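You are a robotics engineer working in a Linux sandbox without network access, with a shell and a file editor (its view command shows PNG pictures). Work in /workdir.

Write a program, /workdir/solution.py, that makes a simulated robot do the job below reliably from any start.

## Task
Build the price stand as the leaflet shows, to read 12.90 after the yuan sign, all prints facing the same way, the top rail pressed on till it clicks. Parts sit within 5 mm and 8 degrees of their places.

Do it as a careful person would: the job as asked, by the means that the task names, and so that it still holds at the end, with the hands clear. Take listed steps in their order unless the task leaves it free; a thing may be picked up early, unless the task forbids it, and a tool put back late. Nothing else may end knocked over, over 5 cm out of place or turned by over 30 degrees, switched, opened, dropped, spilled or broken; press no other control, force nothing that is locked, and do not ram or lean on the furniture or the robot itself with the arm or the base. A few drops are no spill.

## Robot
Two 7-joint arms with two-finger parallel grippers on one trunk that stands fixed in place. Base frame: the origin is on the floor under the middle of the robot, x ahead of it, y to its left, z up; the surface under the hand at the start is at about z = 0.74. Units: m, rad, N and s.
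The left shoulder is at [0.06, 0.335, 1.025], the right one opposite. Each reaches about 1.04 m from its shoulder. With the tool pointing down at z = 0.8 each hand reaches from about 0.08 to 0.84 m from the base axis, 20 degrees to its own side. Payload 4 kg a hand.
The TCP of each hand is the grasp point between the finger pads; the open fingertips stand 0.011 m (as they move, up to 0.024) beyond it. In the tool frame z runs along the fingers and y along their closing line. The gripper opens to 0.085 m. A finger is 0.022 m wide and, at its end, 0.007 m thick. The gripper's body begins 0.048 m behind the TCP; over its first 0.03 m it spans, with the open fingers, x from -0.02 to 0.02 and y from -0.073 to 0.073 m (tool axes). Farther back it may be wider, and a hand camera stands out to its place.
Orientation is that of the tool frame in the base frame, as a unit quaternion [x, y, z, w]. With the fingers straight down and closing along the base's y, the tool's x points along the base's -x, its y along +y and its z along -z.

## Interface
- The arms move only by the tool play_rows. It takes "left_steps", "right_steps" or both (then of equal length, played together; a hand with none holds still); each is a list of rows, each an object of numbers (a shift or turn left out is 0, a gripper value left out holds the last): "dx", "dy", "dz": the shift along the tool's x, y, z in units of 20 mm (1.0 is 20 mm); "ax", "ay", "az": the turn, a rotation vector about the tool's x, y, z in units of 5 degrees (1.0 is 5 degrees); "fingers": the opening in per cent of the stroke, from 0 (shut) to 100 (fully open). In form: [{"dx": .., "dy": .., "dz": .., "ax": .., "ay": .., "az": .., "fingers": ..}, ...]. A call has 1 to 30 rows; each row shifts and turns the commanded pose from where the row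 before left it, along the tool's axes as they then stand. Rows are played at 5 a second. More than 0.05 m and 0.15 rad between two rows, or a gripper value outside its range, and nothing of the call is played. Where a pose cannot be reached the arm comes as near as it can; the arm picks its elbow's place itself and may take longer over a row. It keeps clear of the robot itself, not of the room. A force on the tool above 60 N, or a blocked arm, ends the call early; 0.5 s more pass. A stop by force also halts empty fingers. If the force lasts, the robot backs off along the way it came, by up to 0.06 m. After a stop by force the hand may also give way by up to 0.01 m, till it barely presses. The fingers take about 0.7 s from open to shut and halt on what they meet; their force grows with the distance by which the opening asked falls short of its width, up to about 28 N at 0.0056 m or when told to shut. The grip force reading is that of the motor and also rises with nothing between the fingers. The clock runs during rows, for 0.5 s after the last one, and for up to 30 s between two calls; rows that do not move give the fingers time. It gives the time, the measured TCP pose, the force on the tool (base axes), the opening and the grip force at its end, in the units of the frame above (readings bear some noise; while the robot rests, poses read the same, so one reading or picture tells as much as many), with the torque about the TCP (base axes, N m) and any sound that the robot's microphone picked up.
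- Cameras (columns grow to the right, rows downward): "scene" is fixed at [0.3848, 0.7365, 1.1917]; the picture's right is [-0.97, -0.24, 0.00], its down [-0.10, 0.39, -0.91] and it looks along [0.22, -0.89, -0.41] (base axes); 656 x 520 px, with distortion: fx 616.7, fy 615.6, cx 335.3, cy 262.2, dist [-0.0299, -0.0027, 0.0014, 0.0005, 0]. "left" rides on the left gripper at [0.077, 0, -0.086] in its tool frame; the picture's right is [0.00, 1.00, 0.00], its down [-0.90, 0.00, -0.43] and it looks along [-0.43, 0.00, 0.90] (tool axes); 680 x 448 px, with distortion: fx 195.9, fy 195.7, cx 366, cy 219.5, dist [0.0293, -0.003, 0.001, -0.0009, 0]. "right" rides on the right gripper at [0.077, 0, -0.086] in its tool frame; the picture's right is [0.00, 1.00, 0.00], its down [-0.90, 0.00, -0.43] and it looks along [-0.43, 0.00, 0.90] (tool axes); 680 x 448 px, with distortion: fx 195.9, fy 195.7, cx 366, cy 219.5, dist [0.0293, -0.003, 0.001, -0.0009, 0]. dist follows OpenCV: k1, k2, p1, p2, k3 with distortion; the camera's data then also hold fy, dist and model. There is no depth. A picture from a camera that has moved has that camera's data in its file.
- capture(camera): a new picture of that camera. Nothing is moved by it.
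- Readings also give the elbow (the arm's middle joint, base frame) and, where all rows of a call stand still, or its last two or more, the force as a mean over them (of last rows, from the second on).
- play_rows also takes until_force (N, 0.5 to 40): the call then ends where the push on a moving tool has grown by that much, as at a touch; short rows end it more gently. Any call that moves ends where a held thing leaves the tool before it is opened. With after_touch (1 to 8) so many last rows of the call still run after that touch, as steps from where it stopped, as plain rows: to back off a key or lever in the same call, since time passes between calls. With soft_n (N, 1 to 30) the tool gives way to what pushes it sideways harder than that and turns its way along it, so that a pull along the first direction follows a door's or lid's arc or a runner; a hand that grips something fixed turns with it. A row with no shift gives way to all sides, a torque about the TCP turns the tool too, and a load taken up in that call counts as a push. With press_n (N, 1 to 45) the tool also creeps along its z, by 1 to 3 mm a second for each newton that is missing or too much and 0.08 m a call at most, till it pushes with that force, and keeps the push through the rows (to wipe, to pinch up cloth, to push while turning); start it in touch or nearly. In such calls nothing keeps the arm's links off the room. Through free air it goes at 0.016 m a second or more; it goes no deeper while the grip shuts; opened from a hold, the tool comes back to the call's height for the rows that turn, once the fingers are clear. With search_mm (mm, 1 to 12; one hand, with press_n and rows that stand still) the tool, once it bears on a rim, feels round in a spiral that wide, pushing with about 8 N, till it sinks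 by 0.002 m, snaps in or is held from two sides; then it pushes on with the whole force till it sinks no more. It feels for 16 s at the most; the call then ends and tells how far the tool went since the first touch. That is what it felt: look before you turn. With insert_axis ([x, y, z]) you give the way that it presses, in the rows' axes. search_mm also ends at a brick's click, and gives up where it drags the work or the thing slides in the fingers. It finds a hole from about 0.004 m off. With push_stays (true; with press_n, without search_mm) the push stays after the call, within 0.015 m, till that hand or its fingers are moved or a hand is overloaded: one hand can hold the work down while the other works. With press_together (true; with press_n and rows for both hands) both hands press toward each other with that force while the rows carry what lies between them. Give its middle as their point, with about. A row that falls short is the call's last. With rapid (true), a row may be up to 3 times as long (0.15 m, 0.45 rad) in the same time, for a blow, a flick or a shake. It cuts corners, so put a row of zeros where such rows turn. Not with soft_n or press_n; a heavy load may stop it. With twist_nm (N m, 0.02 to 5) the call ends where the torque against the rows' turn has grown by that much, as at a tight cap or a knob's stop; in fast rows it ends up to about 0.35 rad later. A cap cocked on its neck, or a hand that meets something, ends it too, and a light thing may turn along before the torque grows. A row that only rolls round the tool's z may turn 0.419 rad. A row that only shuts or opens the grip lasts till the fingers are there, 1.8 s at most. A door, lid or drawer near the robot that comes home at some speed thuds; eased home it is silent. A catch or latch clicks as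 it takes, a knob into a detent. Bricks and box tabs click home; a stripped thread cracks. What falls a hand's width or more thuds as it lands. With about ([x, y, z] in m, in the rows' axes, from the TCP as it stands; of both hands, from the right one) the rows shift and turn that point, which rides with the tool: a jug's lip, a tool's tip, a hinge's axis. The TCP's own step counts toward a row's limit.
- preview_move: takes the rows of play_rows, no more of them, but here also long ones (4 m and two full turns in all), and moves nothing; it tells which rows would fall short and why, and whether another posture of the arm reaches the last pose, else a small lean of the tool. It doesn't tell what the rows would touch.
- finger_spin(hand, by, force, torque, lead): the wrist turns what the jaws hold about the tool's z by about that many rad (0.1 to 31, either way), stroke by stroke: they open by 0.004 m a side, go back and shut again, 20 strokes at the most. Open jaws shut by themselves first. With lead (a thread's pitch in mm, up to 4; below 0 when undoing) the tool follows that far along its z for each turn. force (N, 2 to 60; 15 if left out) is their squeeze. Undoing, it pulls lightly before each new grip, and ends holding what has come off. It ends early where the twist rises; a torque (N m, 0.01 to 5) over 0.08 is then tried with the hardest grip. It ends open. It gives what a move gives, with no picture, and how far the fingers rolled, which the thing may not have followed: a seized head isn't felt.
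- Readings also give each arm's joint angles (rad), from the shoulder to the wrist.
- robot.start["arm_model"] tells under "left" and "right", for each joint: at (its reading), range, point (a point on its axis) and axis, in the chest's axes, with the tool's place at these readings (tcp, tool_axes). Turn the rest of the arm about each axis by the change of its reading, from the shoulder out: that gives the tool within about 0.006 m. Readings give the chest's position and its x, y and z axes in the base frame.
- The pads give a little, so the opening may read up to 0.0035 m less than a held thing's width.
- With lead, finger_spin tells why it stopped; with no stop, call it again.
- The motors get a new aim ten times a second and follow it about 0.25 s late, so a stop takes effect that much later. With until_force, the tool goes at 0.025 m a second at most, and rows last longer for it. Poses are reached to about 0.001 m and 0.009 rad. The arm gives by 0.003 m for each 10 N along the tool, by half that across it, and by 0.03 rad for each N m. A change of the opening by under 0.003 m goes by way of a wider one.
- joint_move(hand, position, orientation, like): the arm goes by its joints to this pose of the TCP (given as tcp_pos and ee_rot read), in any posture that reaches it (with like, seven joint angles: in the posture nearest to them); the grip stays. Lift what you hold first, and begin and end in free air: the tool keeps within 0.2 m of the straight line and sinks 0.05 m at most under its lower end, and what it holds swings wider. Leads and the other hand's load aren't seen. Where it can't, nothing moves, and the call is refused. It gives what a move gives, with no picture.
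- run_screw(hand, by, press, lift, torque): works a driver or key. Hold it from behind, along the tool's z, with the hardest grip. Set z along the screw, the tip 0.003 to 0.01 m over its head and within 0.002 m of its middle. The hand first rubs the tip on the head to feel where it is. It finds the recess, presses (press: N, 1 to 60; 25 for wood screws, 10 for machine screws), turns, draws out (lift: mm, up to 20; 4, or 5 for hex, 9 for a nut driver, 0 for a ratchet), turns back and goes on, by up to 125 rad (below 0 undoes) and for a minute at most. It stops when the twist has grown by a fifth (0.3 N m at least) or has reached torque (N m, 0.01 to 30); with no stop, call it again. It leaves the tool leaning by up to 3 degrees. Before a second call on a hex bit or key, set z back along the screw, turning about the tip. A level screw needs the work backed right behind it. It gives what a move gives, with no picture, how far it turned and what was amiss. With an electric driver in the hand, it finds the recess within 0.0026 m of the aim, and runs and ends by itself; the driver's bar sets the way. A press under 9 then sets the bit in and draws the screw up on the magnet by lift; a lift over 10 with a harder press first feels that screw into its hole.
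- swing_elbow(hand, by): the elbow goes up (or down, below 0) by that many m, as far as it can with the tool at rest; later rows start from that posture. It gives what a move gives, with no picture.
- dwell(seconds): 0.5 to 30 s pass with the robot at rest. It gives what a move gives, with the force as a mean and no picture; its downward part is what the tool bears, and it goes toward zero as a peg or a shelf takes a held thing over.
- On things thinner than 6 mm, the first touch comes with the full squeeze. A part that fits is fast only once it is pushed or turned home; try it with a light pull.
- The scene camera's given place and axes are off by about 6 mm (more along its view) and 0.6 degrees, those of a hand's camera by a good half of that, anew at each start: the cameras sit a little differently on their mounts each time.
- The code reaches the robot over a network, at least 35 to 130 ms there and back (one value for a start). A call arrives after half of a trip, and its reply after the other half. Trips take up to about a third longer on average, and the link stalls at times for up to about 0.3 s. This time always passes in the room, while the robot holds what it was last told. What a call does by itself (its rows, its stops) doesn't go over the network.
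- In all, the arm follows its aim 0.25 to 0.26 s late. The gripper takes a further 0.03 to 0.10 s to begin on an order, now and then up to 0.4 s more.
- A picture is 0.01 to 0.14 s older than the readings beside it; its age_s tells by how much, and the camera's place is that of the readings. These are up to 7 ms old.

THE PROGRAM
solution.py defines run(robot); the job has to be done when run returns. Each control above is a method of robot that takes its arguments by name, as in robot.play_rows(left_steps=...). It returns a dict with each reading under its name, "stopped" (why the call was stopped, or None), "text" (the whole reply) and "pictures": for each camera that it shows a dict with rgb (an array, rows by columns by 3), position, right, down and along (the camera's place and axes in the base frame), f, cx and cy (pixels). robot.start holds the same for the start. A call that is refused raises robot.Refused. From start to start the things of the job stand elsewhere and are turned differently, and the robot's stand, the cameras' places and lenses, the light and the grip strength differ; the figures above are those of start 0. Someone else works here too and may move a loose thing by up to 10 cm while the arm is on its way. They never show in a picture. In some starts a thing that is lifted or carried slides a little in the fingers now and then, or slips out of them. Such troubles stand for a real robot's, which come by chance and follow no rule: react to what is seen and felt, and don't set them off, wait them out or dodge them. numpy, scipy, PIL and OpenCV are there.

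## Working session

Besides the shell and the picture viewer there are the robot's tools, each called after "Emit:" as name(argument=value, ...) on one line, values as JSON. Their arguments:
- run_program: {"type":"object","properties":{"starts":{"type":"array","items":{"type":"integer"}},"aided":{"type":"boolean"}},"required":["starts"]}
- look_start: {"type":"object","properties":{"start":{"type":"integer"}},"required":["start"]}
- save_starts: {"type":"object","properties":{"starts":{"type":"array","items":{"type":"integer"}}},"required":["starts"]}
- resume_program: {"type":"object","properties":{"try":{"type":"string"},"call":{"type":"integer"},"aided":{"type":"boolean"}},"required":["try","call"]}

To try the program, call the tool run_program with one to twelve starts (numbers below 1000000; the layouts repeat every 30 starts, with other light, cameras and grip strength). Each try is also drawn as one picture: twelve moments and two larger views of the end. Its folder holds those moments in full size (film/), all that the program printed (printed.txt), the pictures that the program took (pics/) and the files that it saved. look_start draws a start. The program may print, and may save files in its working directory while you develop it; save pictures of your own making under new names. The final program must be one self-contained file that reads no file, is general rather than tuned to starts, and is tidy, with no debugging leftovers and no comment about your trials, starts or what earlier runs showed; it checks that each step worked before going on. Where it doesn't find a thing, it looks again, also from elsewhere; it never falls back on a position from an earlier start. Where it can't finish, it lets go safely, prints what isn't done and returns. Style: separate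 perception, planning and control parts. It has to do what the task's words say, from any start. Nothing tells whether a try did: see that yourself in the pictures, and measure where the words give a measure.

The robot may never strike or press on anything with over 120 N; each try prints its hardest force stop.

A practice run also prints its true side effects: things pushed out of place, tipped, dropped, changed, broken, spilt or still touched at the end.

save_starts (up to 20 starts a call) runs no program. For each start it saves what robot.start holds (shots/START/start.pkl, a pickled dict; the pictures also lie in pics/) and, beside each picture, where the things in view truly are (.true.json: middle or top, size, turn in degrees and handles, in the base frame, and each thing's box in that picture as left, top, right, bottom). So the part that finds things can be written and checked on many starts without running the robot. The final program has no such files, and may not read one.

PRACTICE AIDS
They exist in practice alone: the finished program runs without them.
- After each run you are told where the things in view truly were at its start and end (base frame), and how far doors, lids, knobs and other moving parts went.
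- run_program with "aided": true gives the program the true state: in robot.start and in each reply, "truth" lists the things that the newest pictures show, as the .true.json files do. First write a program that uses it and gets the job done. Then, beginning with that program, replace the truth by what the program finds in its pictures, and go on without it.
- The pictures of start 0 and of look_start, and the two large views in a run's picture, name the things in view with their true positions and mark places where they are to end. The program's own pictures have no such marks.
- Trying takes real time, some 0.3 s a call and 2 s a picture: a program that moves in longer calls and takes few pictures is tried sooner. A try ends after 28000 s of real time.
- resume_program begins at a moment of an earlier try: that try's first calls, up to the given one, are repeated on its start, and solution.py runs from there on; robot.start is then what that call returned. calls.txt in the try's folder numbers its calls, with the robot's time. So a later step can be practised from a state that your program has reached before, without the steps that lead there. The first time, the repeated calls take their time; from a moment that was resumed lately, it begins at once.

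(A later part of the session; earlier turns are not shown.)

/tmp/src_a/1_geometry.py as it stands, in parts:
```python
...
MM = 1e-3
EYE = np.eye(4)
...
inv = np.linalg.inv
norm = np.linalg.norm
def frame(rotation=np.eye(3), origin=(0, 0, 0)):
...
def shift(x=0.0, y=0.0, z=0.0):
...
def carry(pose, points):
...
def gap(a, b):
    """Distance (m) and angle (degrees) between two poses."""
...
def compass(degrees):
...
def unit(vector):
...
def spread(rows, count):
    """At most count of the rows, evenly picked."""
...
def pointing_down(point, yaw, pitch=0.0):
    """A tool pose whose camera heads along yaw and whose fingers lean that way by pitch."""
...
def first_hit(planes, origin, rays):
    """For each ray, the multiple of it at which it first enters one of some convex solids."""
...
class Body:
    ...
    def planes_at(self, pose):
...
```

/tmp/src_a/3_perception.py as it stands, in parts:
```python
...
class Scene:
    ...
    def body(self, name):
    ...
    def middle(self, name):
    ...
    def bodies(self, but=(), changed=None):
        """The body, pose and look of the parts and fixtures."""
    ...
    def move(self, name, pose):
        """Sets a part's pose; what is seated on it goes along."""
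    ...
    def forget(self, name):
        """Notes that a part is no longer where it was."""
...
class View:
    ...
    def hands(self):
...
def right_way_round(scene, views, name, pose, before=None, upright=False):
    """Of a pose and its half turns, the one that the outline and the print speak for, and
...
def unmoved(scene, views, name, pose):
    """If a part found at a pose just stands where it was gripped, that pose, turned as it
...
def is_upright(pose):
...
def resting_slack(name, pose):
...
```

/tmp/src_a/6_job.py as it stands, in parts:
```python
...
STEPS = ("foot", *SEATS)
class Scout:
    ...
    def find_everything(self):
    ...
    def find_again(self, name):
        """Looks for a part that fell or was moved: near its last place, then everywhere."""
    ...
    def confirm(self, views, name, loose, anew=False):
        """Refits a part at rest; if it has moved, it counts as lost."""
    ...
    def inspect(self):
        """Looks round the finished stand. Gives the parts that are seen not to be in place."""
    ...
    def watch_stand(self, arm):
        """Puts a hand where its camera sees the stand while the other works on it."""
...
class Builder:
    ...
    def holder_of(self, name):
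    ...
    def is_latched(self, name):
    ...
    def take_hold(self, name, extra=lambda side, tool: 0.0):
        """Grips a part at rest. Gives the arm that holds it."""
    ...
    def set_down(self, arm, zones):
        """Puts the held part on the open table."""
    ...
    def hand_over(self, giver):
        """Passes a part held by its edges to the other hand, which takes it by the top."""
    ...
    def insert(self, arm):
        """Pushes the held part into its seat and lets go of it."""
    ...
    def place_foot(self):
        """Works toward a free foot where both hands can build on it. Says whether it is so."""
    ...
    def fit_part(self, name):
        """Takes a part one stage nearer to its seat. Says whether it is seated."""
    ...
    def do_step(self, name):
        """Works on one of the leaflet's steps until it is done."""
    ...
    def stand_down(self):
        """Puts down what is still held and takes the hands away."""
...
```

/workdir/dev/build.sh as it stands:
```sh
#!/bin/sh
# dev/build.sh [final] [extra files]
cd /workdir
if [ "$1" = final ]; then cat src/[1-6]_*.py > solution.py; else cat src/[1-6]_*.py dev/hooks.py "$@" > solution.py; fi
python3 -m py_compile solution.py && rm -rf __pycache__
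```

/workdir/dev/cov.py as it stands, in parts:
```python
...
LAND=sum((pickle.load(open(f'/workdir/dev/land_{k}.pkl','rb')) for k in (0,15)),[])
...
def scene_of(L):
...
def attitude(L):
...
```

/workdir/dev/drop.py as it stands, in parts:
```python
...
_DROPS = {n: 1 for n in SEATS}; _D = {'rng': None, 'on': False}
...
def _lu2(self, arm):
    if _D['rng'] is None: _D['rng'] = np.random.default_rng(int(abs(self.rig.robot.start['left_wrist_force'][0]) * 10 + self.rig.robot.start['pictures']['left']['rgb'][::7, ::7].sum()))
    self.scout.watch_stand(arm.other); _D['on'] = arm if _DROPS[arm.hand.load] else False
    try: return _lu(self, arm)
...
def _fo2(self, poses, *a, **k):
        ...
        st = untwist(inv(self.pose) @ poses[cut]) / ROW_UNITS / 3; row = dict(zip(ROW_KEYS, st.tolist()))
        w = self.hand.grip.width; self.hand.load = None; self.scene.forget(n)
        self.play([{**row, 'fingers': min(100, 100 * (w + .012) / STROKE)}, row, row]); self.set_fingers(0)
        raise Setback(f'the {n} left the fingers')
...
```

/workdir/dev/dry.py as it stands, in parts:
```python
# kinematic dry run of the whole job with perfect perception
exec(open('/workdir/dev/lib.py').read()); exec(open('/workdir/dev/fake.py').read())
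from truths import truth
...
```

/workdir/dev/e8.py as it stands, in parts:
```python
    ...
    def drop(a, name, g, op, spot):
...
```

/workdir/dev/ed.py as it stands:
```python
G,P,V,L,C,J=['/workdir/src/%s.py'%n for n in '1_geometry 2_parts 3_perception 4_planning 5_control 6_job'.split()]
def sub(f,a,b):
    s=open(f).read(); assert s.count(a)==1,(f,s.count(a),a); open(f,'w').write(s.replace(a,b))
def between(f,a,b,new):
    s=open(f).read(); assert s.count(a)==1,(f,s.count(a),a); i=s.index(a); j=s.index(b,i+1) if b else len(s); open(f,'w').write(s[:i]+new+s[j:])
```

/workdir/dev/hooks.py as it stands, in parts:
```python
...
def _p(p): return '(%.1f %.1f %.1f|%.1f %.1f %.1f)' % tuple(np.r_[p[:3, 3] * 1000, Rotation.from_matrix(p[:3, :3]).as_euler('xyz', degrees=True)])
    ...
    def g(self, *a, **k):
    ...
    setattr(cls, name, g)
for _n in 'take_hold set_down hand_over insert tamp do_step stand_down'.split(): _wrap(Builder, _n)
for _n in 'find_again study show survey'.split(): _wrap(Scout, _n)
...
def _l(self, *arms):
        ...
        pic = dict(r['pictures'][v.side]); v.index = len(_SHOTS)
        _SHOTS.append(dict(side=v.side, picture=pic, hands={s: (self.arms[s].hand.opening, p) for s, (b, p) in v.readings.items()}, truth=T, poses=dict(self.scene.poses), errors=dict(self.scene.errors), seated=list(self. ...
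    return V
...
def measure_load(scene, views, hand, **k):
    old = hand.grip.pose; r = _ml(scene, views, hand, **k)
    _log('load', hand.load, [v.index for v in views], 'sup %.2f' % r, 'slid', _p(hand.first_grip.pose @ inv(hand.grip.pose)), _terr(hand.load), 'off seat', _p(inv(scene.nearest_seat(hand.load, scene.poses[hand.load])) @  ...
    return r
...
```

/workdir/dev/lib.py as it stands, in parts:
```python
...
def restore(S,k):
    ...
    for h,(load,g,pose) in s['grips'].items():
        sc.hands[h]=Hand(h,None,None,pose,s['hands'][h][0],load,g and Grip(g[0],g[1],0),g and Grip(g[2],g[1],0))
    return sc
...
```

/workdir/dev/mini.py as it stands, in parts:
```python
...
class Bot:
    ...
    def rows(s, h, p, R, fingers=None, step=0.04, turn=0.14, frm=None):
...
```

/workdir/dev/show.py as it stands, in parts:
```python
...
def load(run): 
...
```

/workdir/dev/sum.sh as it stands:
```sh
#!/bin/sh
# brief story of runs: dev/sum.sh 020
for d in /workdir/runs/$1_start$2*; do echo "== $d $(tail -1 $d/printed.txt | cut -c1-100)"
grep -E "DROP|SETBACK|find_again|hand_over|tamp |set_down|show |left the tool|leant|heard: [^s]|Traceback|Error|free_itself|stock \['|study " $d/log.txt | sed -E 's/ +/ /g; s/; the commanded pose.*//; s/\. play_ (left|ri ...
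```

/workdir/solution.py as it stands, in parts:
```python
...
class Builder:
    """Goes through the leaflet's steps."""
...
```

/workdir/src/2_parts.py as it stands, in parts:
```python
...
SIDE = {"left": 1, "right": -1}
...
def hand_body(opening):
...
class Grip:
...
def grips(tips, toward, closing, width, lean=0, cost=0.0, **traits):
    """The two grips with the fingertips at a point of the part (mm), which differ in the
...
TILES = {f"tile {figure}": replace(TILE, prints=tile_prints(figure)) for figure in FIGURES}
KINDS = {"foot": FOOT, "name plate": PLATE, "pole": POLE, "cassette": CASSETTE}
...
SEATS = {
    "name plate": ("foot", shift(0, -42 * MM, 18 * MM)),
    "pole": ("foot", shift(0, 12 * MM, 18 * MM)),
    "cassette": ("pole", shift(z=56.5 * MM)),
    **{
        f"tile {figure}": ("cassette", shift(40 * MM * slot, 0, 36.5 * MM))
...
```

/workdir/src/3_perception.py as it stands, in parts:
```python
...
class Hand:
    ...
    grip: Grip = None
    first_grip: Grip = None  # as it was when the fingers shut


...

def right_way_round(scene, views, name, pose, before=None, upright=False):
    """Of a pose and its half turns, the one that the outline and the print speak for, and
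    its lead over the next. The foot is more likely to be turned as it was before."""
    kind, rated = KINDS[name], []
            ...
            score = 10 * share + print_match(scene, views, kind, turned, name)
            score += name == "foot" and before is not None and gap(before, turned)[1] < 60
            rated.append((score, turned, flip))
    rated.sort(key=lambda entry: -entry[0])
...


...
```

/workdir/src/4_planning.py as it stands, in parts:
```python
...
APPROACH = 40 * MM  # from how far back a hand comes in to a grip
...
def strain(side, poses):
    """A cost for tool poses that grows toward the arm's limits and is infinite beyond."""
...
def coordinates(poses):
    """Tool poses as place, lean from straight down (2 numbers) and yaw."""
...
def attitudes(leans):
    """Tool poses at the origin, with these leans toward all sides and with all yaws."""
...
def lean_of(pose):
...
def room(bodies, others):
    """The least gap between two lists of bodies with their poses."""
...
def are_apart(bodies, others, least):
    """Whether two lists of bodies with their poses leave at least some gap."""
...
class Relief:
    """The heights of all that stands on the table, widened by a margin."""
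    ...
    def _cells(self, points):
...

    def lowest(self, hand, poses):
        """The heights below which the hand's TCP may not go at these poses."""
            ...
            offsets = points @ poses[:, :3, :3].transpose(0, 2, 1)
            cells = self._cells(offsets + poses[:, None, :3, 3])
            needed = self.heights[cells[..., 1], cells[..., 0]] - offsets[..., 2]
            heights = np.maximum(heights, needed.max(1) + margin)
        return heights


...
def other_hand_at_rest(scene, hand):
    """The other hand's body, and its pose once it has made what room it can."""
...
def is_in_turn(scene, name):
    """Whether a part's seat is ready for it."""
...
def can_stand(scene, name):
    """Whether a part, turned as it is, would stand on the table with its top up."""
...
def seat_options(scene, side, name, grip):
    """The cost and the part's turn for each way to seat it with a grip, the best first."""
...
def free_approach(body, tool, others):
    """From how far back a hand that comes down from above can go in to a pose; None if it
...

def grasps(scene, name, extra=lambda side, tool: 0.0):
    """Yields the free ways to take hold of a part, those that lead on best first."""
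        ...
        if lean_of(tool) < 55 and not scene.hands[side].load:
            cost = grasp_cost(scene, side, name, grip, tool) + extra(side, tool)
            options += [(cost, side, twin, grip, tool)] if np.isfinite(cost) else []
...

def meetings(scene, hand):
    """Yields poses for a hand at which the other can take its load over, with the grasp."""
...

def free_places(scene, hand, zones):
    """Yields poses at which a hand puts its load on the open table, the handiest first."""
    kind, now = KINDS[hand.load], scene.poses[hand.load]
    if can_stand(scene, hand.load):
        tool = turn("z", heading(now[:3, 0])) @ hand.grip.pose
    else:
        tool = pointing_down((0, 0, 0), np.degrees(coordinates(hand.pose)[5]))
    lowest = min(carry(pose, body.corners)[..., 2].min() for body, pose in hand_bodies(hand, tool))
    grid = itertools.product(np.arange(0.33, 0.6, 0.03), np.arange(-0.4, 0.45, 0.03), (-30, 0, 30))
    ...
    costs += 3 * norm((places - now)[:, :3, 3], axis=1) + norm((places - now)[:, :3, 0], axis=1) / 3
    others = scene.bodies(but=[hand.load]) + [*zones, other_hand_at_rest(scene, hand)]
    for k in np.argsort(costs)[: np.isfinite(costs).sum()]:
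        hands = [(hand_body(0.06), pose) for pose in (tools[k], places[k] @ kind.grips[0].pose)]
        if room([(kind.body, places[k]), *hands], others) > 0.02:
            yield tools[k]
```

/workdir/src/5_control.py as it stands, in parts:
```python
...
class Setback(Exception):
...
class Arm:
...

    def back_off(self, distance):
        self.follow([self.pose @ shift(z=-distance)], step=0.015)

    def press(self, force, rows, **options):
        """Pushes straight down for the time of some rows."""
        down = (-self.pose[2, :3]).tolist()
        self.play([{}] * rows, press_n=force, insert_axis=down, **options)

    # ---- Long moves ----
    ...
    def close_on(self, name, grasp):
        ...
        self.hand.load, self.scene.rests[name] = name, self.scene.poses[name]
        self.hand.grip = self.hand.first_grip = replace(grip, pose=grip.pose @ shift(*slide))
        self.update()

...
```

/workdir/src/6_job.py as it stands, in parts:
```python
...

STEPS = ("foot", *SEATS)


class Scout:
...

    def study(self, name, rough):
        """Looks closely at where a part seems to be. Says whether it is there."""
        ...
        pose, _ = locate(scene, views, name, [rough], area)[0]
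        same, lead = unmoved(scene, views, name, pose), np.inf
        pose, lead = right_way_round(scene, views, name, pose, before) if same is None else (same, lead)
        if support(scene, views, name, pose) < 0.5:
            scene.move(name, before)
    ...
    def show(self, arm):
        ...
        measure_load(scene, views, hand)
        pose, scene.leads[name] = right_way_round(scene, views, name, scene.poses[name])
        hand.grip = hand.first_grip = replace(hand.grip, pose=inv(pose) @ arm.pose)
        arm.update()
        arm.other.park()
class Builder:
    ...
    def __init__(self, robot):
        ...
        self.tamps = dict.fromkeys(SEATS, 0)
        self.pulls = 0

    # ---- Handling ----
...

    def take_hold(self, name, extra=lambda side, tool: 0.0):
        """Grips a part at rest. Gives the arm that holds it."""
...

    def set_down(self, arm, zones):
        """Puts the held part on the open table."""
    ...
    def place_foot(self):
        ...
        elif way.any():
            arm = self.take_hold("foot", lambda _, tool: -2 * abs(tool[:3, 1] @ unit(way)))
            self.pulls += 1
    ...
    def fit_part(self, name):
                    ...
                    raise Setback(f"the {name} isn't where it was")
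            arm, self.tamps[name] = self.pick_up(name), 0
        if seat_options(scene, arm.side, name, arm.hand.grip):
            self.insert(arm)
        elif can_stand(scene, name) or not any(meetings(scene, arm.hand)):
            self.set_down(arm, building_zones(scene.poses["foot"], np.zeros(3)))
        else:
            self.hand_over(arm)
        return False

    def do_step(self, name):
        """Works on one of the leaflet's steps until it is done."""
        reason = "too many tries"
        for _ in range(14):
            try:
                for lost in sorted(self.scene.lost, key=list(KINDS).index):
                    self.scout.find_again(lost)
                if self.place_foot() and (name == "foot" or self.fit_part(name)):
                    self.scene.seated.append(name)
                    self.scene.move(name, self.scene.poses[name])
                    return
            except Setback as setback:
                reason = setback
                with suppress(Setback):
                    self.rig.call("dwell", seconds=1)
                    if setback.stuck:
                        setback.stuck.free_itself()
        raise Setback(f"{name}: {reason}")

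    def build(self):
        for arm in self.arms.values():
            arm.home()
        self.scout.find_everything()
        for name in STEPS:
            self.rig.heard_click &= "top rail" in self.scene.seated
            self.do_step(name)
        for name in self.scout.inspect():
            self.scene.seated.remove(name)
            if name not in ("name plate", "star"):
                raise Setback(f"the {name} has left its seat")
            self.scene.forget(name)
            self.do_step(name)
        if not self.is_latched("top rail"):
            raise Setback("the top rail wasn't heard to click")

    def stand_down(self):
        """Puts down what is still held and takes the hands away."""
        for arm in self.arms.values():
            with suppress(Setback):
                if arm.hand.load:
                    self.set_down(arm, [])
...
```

View /workdir/v/a.png

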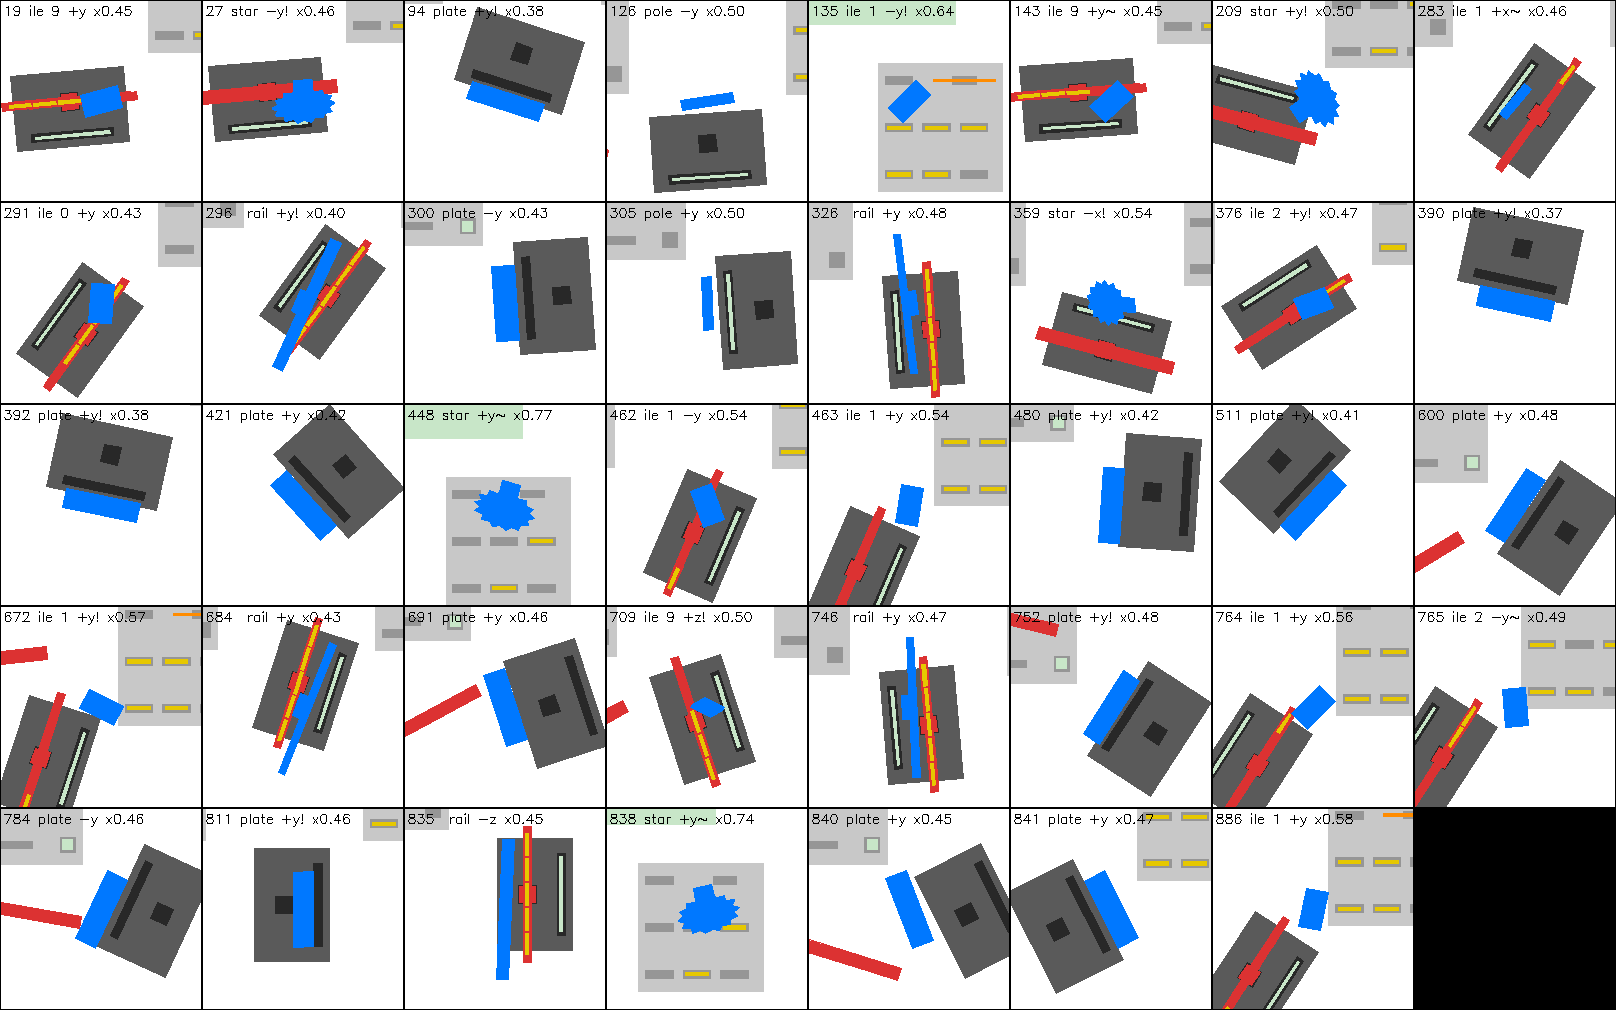

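```bash
cd /workdir; cat > /tmp/e.py <<'E'
exec(open('/workdir/dev/ed.py').read())
sub(L,'''    def lowest(self, hand, poses):''','''    def under(self, points):
        cells = self._cells(points)
        return self.heights[cells[..., 1], cells[..., 0]]

    def lowest(self, hand, poses):''')
sub(L,'''            cells = self._cells(offsets + poses[:, None, :3, 3])
            needed = self.heights[cells[..., 1], cells[..., 0]] - offsets[..., 2]
''','''            needed = self.under(offsets + poses[:, None, :3, 3]) - offsets[..., 2]
''')
sub(L,'''def meetings(''','''def ways_out(scene, name):
    """The shifts along which a lying part can slide to where there is more room, the best
    first."""
    (body, pose), others = scene.body(name), scene.bodies(but=[name])
    around = np.random.default_rng(0).normal(scene.middle(name), 0.05, (400, 3))
    ways = [length * compass(angle) for length in (0.03, 0.07) for angle in range(0, 360, 20)]
    crowding = Relief(others).under(around + np.array([0 * X, *ways])[:, None]).mean(1)
    raised = shift(z=2 * MM) @ pose
    for k in np.argsort(crowding[1:])[: (crowding < crowding[0]).sum()]:
        path = [(body, shift(*ways[k] * share) @ raised) for share in np.linspace(0.1, 1, 7)]
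        if are_apart(path, others, -MM):
            yield ways[k]


def touches(scene, name):
    """Yields the hands, and their poses, whose shut fingertips can bear on a lying part."""
    (body, pose), middle = scene.body(name), scene.middle(name)
    inner = 0.6 * body.corners + 0.4 * body.corners.mean(1, keepdims=True)
    rays = carry(pose, [body.middle, *spread(inner.reshape(-1, 3), 8)]) - middle - 10 * Z
    spots = middle + 10 * Z + rays * first_hit(body.planes_at(pose), middle + 10 * Z, rays)[:, None]
    turns = attitudes((0, 20, 40))
    for tool in turns:
        points = carry(tool, hand_body(0).points)
        tool[:3, 3] = -points[points[:, 2] < points[:, 2].min() + MM].mean(0)
    tools = np.concatenate([shift(*spot) @ turns for spot in spots if np.isfinite(spot).all()])
    common = lean_of(tools) / 30 + 20 * norm(tools[:, :3, 3] - middle, axis=1)
    costs = np.array([common + strain(side, tools) - 4 * SIDE[side] * middle[1] for side in SIDE])
    for row, k in zip(*np.unravel_index(np.argsort(costs, axis=None)[:2500], costs.shape)):
        if np.isfinite(costs[row, k]) and not scene.hands[list(SIDE)[row]].load:
            yield list(SIDE)[row], tools[k]


def drags(scene, name):
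    """Yields ways to draw a part into the open under the fingertips: the hand, its pose on the
    part, the shift, and how far back it has to be to come and go."""
    ways, others = list(itertools.islice(ways_out(scene, name), 5)), scene.bodies(but=[name])
    for side, tool in touches(scene, name) if ways else ():
        coming = free_approach(hand_body(0), tool, others)
        for way in ways if coming else ():
            path = [(hand_body(0), shift(*way * share) @ tool) for share in np.linspace(0.2, 1, 5)]
            if np.isfinite(strain(side, path[-1][1])) and are_apart(path, others, 0):
                going = free_approach(*path[-1], others)
                if going:
                    yield side, tool, way, max(coming, going)
                    break


def meetings(''')
between(L,'def free_places(','    lowest = min(','''def free_places(scene, hand, zones):
    """Yields poses at which a hand puts its load on the open table, the handiest first."""
    kind, now = KINDS[hand.load], scene.poses[hand.load]
    up = now[:3, abs(now[2, :3]).argmax()]
    tool = frame(Rotation.align_vectors(Z, up * np.sign(up[2]))[0].as_matrix() @ hand.pose[:3, :3])
    if lean_of(tool) > 47:
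        tool = pointing_down((0, 0, 0), np.degrees(coordinates(hand.pose)[5]))
''')
sub(L,'''        hands = [(hand_body(0.06), pose) for pose in (tools[k], places[k] @ kind.grips[0].pose)]
        if room([(kind.body, places[k]), *hands], others) > 0.02:''','''        hands = [(hand_body(0.06), pose) for pose in (tools[k], places[k] @ kind.grips[0].pose)]
        if are_apart([(kind.body, places[k]), *hands[: 1 + can_stand(scene, hand.load)]], others, spare):''')
sub(L,'''    others = scene.bodies(but=[hand.load]) + [*zones, other_hand_at_rest(scene, hand)]
''','''    others = scene.bodies(but=[hand.load]) + [*zones, other_hand_at_rest(scene, hand)]
    spare = 0.02 if can_stand(scene, hand.load) else 0.045
''')
sub(V,'''def right_way_round(scene, views, name, pose, before=None, upright=False):
    """Of a pose and its half turns, the one that the outline and the print speak for, and
    its lead over the next. The foot is more likely to be turned as it was before."""''','''def right_way_round(scene, views, name, pose, before=EYE, trust=0.0, upright=False):
    """Of a pose and its half turns, the one that the outline and the print speak for, and
    its lead over the next. With some trust, the part is still turned as it was before."""''')
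sub(V,'''            score += name == "foot" and before is not None and gap(before, turned)[1] < 60
''','''            score += trust * (gap(before, turned)[1] < 60)
''')
sub(V,'''    first_grip: Grip = None  # as it was when the fingers shut
''','''    setbacks: int = 0  # since it took hold of its load
''')
sub(C,'''        self.hand.grip = self.hand.first_grip = replace(grip, pose=grip.pose @ shift(*slide))
''','''        self.hand.grip, self.hand.setbacks = replace(grip, pose=grip.pose @ shift(*slide)), 0
''')
sub(C,'''    def press(self, force, rows, **options):
        """Pushes straight down for the time of some rows."""
        down = (-self.pose[2, :3]).tolist()
        self.play([{}] * rows, press_n=force, insert_axis=down, **options)
''','''    def pushing_down(self, force):
        return {"press_n": force, "insert_axis": (-self.pose[2, :3]).tolist()}

    def press(self, force, rows, **options):
        """Pushes straight down for the time of some rows."""
        self.play([{}] * rows, **self.pushing_down(force), **options)

    def wipe(self, force, way):
        """Shifts the hand while it pushes straight down."""
        self.press(force, 4)
        self.follow([shift(*way) @ self.pose], step=0.004, **self.pushing_down(force))
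''')
sub(J,'''        same, lead = unmoved(scene, views, name, pose), np.inf
        pose, lead = right_way_round(scene, views, name, pose, before) if same is None else (same, lead)
''','''        if (same := unmoved(scene, views, name, pose)) is not None:
            pose, lead = same, np.inf
        else:
            pose, lead = right_way_round(scene, views, name, pose, before, trust=name == "foot")
''')
sub(J,'''        pose, scene.leads[name] = right_way_round(scene, views, name, scene.poses[name])
        hand.grip = hand.first_grip = replace(hand.grip, pose=inv(pose) @ arm.pose)
''','''        pose = scene.poses[name]
        pose, scene.leads[name] = right_way_round(scene, views, name, pose, pose, scene.leads[name])
        hand.grip = replace(hand.grip, pose=inv(pose) @ arm.pose)
''')
between(J,'    def take_hold(','    def set_down(','''    def take_hold(self, name, extra=lambda tool: 0.0):
        """Grips a part at rest, if it can be in another way than those that have failed. Gives
        the arm that holds it and the grasp."""
        scene, misses = self.scene, self.misses[name]

        def doubt(tool):
            return extra(tool) + sum(norm(tool - miss) < 0.5 for miss in misses)

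        for grasp in itertools.islice(grasps(scene, name, doubt), 8):
            arm, tool = self.arms[grasp.side], grasp.tool(scene.poses[name])
            if is_in_turn(scene, name) and seat_options(scene, arm.side, name, grasp.grip):
                self.scout.watch_stand(arm.other)
            else:
                arm.other.park()
            if arm.go_past(tool @ shift(z=-grasp.approach), grasp.opening):
                break
        else:
            misses.append(EYE)
            scene.forget(name)
            raise Setback(f"there is no free grip on the {name}")
        try:
            loose = 0.3 * resting_slack(name, scene.poses[name])
            self.scout.confirm(self.rig.look(arm), name, loose, anew=True)
            arm.close_on(name, grasp)
        except Setback:
            misses.append(tool)
            scene.forget(name)
            raise
        misses.clear()
        return arm, grasp

    def pick_up(self, name):
        arm, grasp = self.take_hold(name)
        if grasp.approach > 1.2 * APPROACH:
            arm.back_off(grasp.approach, step=0.008)
        else:
            arm.lift(30 * MM)
        return arm

    def drag(self, name):
        """Draws a part that can't be gripped into the open. Says whether there was a way."""
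        scene = self.scene
        for side, tool, way, back in itertools.islice(drags(scene, name), 6):
            arm = self.arms[side]
            arm.other.park()
            if arm.go_past(tool @ shift(z=-back), opening=0):
                self.misses[name].clear()
                scene.forget(name)
                if not arm.follow([tool @ shift(z=-15 * MM)], until_force=3):
                    arm.follow([tool @ shift(z=5 * MM)], step=0.002, until_force=2)
                    arm.wipe(4, way)
                arm.back_off(back)
                return True
        return False

''')
sub(C,'''    def back_off(self, distance):
        self.follow([self.pose @ shift(z=-distance)], step=0.015)''','''    def back_off(self, distance, step=0.015):
        self.follow([self.pose @ shift(z=-distance)], step)''')
sub(L,'''def grasps(scene, name, extra=lambda side, tool: 0.0):''','''def grasps(scene, name, extra=lambda tool: 0.0):''')
sub(L,'''+ extra(side, tool)''','''+ extra(tool)''')
sub(J,'''            arm = self.take_hold("foot", lambda _, tool: -2 * abs(tool[:3, 1] @ unit(way)))''','''            arm, _ = self.take_hold("foot", lambda tool: -2 * abs(tool[:3, 1] @ unit(way)))''')
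sub(J,'''        self.pulls = 0
''','''        self.misses = {name: [] for name in KINDS}  # tool poses at which a grip has failed
        self.pulls = 0
''')
sub(J,'''            arm, self.tamps[name] = self.pick_up(name), 0
        if seat_options(scene, arm.side, name, arm.hand.grip):
            self.insert(arm)
        elif can_stand(scene, name) or not any(meetings(scene, arm.hand)):
            self.set_down(arm, building_zones(scene.poses["foot"], np.zeros(3)))
        else:
            self.hand_over(arm)
        return False
''','''            awkward = len(self.misses[name]) > 2 or not any(grasps(scene, name))
            if awkward and not is_upright(scene.poses[name]) and self.drag(name):
                return False
            arm, self.tamps[name] = self.pick_up(name), 0
        hopeful = arm.hand.setbacks < 4
        if hopeful and seat_options(scene, arm.side, name, arm.hand.grip):
            self.insert(arm)
        elif hopeful and not can_stand(scene, name) and any(meetings(scene, arm.hand)):
            self.hand_over(arm)
        else:
            self.set_down(arm, building_zones(scene.poses["foot"], np.zeros(3)))
        return False
''')
between(J,'    def do_step(','    def stand_down(','''    def do_step(self, name):
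        """Works on one of the leaflet's steps until it is done."""
        scene, reason, blind = self.scene, "too many tries", 0
        for _ in range(24):
            try:
                for lost in sorted(scene.lost, key=list(KINDS).index):
                    self.scout.find_again(lost)
                if self.place_foot() and (name == "foot" or self.fit_part(name)):
                    scene.seated.append(name)
                    scene.move(name, scene.poses[name])
                    return
            except Setback as setback:
                reason, blind = setback, blind + isinstance(setback, Unseen)
                self.recover(setback)
            if blind > 1 or len(self.misses[name]) > 5:
                break
        raise Setback(f"{name}: {reason}")

    def recover(self, setback):
        """Lets things come to rest after a setback, and frees an arm that is stuck."""
        for hand in self.scene.hands.values():
            hand.setbacks += 1
        with suppress(Setback):
            self.rig.call("dwell", seconds=1)
            if setback.stuck:
                setback.stuck.free_itself()

    def set_price(self):
        """Puts the tiles in. One that is out of reach waits till the others have made room."""
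        for name in PRICE_TILES:
            try:
                self.do_step(name)
            except Setback:
                if self.holder_of(name) or self.scene.lost.keys() - {name}:
                    raise
                self.waiting[name] = self.scene.lost.pop(name, None)
        for name in [name for name in PRICE_TILES if name not in self.scene.seated]:
            self.misses[name].clear()
            self.do_step(name)

    def build(self):
        for arm in self.arms.values():
            arm.home()
        self.scout.find_everything()
        for name in ("foot", "name plate", "pole", "cassette"):
            self.do_step(name)
        self.set_price()
        self.rig.heard_click = False
        for name in ("top rail", "star"):
            self.do_step(name)
        for name in self.scout.inspect():
            self.scene.seated.remove(name)
            if name not in ("name plate", "star"):
                raise Setback(f"the {name} has left its seat")
            self.scene.forget(name)
            self.do_step(name)
        if not self.is_latched("top rail"):
            raise Setback("the top rail wasn't heard to click")

''')
E
python3 /tmp/e.py; grep -n "floor" src/*.py | head -20
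```

```text
src/2_parts.py:159:    floors: tuple = (RACK,)  # on which it may stand at first
src/2_parts.py:194:    floors=(TABLE,),
src/2_parts.py:237:    floors=(RACK + MM,),
src/2_parts.py:249:    floors=(TABLE, RACK),
src/3_perception.py:74:    def floor(self):
src/3_perception.py:258:        states = seed_states(field, solid, area, FLOORS if fallen else kind.floors, rng)
src/3_perception.py:277:def seed_states(field, solid, area, floors, rng, tries=60000, count=2000):
src/3_perception.py:280:    spots = np.c_[rng.uniform(area[::2], area[1::2], (tries, 2)), rng.choice(floors, tries)]
src/3_perception.py:606:    if len(KINDS[name].floors) > 1:
src/3_perception.py:608:    return shift(*pose[:2, 3], KINDS[name].floors[0]) @ turn("z", heading(pose[:3, 0]))
src/4_planning.py:120:    def __init__(self, bodies, floor=TABLE):
src/4_planning.py:121:        heights = np.full(self.SIZE[::-1], floor, np.float32)
src/4_planning.py:124:            top = max(corners[:, 2].max(), floor)
src/4_planning.py:203:    relief = Relief(scene.bodies(but=[hand.load]), scene.floor)
src/4_planning.py:253:    relief = Relief(scene.bodies() + [*zones, other_hand_at_rest(scene, hand)], scene.floor)
```

```bash
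cd /workdir; cat > /tmp/e.py <<'E'
exec(open('/workdir/dev/ed.py').read())
between(J,'    def do_step(','    def recover(','''    def do_step(self, name):
        """Works on one of the leaflet's steps until it is done."""
        scene, reasons = self.scene, ["too many tries"]
        for _ in range(24):
            try:
                self.scout.find_lost()
                if self.place_foot() and (name == "foot" or self.fit_part(name)):
                    scene.seated.append(name)
                    scene.move(name, scene.poses[name])
                    return
            except Setback as setback:
                self.recover(setback)
                reasons.append(str(setback))
                if reasons[-5:] == 5 * reasons[-1:]:
                    break
        raise Setback(f"{name}: {reasons[-1]}")

''')
sub(J,'''                if self.holder_of(name) or self.scene.lost.keys() - {name}:
                    raise
                self.waiting[name] = self.scene.lost.pop(name, None)
''','''                if self.holder_of(name):
                    raise
                self.scout.find_lost()
''')
sub(J,'''    def study(self''','''    def find_lost(self):
        for name in sorted(self.scene.lost, key=list(KINDS).index):
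            self.find_again(name)

    def study(self''')
sub(J,'''STEPS = ("foot", *SEATS)
''','''STEPS = ("foot", *SEATS)
PRICE_TILES = [name for name in STEPS if name in TILES]
''')
H='/workdir/dev/hooks.py'
sub(H,'(h.grip.pose, h.grip.width, h.first_grip.pose)','(h.grip.pose, h.grip.width, h.grip.pose)')
sub(H,"_p(hand.first_grip.pose @ inv(hand.grip.pose))","_p(old @ inv(hand.grip.pose))")
sub(H,"'take_hold set_down","'take_hold drag set_down")
sub('/workdir/dev/lib.py',",g and Grip(g[2],g[1],0))",")")
sub('/workdir/dev/sum.sh','DROP|','DROP|drag |')
E
python3 /tmp/e.py; cat > dev/cov2.py <<'E'
import sys; _a=sys.argv; sys.argv=['x']
exec(open('/workdir/dev/covdraw.py').read())
R=pickle.load(open('/tmp/cov.pkl','rb')); ims=[]
for i,(L,(r,t)) in enumerate(zip(LAND,R)):
    if r!='N': continue
    n=L['name']; sc=scene_of(L); t=time.time(); d=next(drags(sc,n),None); t=time.time()-t; g=None
    if d:
        p=shift(*d[2])@sc.poses[n]; sc.poses[n]=p; g=next(grasps(sc,n),None)
    print(i,n[-5:],attitude(L),'ways',len(list(ways_out(scene_of(L),n))),'-' if d is None else 'lean%.0f way%.0f'%(lean_of(d[1]),1000*norm(d[2])),'G' if g else '','%.0fs'%t,end='; ')
E
export OMP_NUM_THREADS=1; (python3 dev/dry.py 0 2 7 11 > /tmp/dry.txt 2>&1 &); python3 dev/cov2.py; cat /tmp/dry.txt
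```

```text
19 ile 9 +y ways 14 lean40 way70 G 2s; 27 star -y! ways 8 lean20 way70 G 1s; 94 plate +y! ways 18 lean0 way70  0s; 126 pole -y ways 19 lean0 way70 G 0s; 135 ile 1 -y! ways 0 -  0s; 143 ile 9 +y~ ways 9 lean40 way70 G 3s; 209 star +y! ways 13 lean0 way70 G 0s; 283 ile 1 +x~ ways 3 lean20 way70 G 1s; 291 ile 0 +y ways 16 lean40 way70 G 3s; 296  rail +y! ways 2 lean20 way30  1s; 300 plate -y ways 15 lean0 way70 G 0s; 305 pole +y ways 18 lean0 way70 G 0s; 326  rail +y ways 3 lean20 way30 G 1s; 359 star -x! ways 18 lean0 way70  0s; 376 ile 2 +y! ways 13 lean40 way70  2s; 390 plate +y! ways 20 lean0 way70  0s; 392 plate +y! ways 20 lean0 way70  0s; 421 plate +y ways 19 lean0 way70 G 0s; 448 star +y~ ways 0 -  0s; 462 ile 1 -y ways 12 lean40 way70 G 2s; 463 ile 1 +y ways 8 lean0 way70 G 0s; 480 plate +y! ways 18 lean0 way70  0s; 511 plate +y! ways 19 lean0 way70  0s; 600 plate +y ways 12 lean0 way70 G 0s; 672 ile 1 +y! ways 6 lean0 way70 G 0s; 684  rail +y ways 3 lean40 way70 G 1s; 691 plate +y ways 5 lean0 way70 G 0s; 709 ile 9 +z! ways 6 lean20 way30  1s; 746  rail +y ways 4 lean20 way70  1s; 752 plate +y! ways 16 lean0 way70 G 0s; 764 ile 1 +y ways 5 lean20 way70 G 1s; 765 ile 2 -y~ ways 7 lean0 way70 G 1s; 784 plate -y ways 0 -  0s; 811 plate +y! ways 4 lean0 way70 G 0s; 835  rail -z ways 20 lean20 way70 G 0s; 838 star +y~ ways 4 lean0 way30  0s; 840 plate +y ways 10 lean0 way70 G 0s; 841 plate +y ways 13 lean0 way70 G 0s; 886 ile 1 +y ways 7 lean20 way70 G 1s; 0 True clock 323 cpu 24 elbow-wall 0.30 foot:r28/15 cassette:l3/0 top rail:l20/0
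2 True clock 354 cpu 20 elbow-wall 0.13 top rail:l20/0 foot:l28/0 cassette:l50/15 tile 1:r5/20 top rail:l20/0
```

```bash
cd /workdir; sleep 30; cat /tmp/dry.txt | tail -2; python3 - <<'E'
s=open('/workdir/dev/drop.py').read()
s=s.replace("""    self.scout.watch_stand(arm.other); _D['on']""","""    if 'picked' not in _D:
        _D['picked'] = [list(SEATS)[k] for k in _D['rng'].choice(10, 4, replace=False, p=np.array([3, 2, 2, 1.5, 1.5, 1.5, 1.5, 1.5, 2, 3]) / 19.5)]
        for n in SEATS: _DROPS[n] = int(n in _D['picked'])
    self.scout.watch_stand(arm.other); _D['on']""")
s=s.replace("self.hand.load = None; self.scene.forget(n)\n","self.hand.load = None; self.scene.forget(n); _D['miss'] = n if _D['rng'].random() < _FORCE_DRAG else None\n")
s+='''
_FORCE_DRAG = 0.3
_fp = Builder.fit_part
def _fp2(self, name):
    if _D.get('miss') == name: _D['miss'] = None; self.misses[name] += [EYE] * 3
    return _fp(self, name)
Builder.fit_part = _fp2
'''
open('/workdir/dev/drop.py','w').write(s)
E
sh dev/build.sh dev/drop.py; python3 -m pyflakes solution.py 2>/dev/null | head
```

```text
7 True clock 315 cpu 18 elbow-wall 0.22 foot:r28/0 cassette:l50/15 tile 1:r5/20 top rail:l20/0
11 True clock 345 cpu 19 elbow-wall 0.23 foot:l28/0 cassette:l50/15 top rail:l20/0
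```

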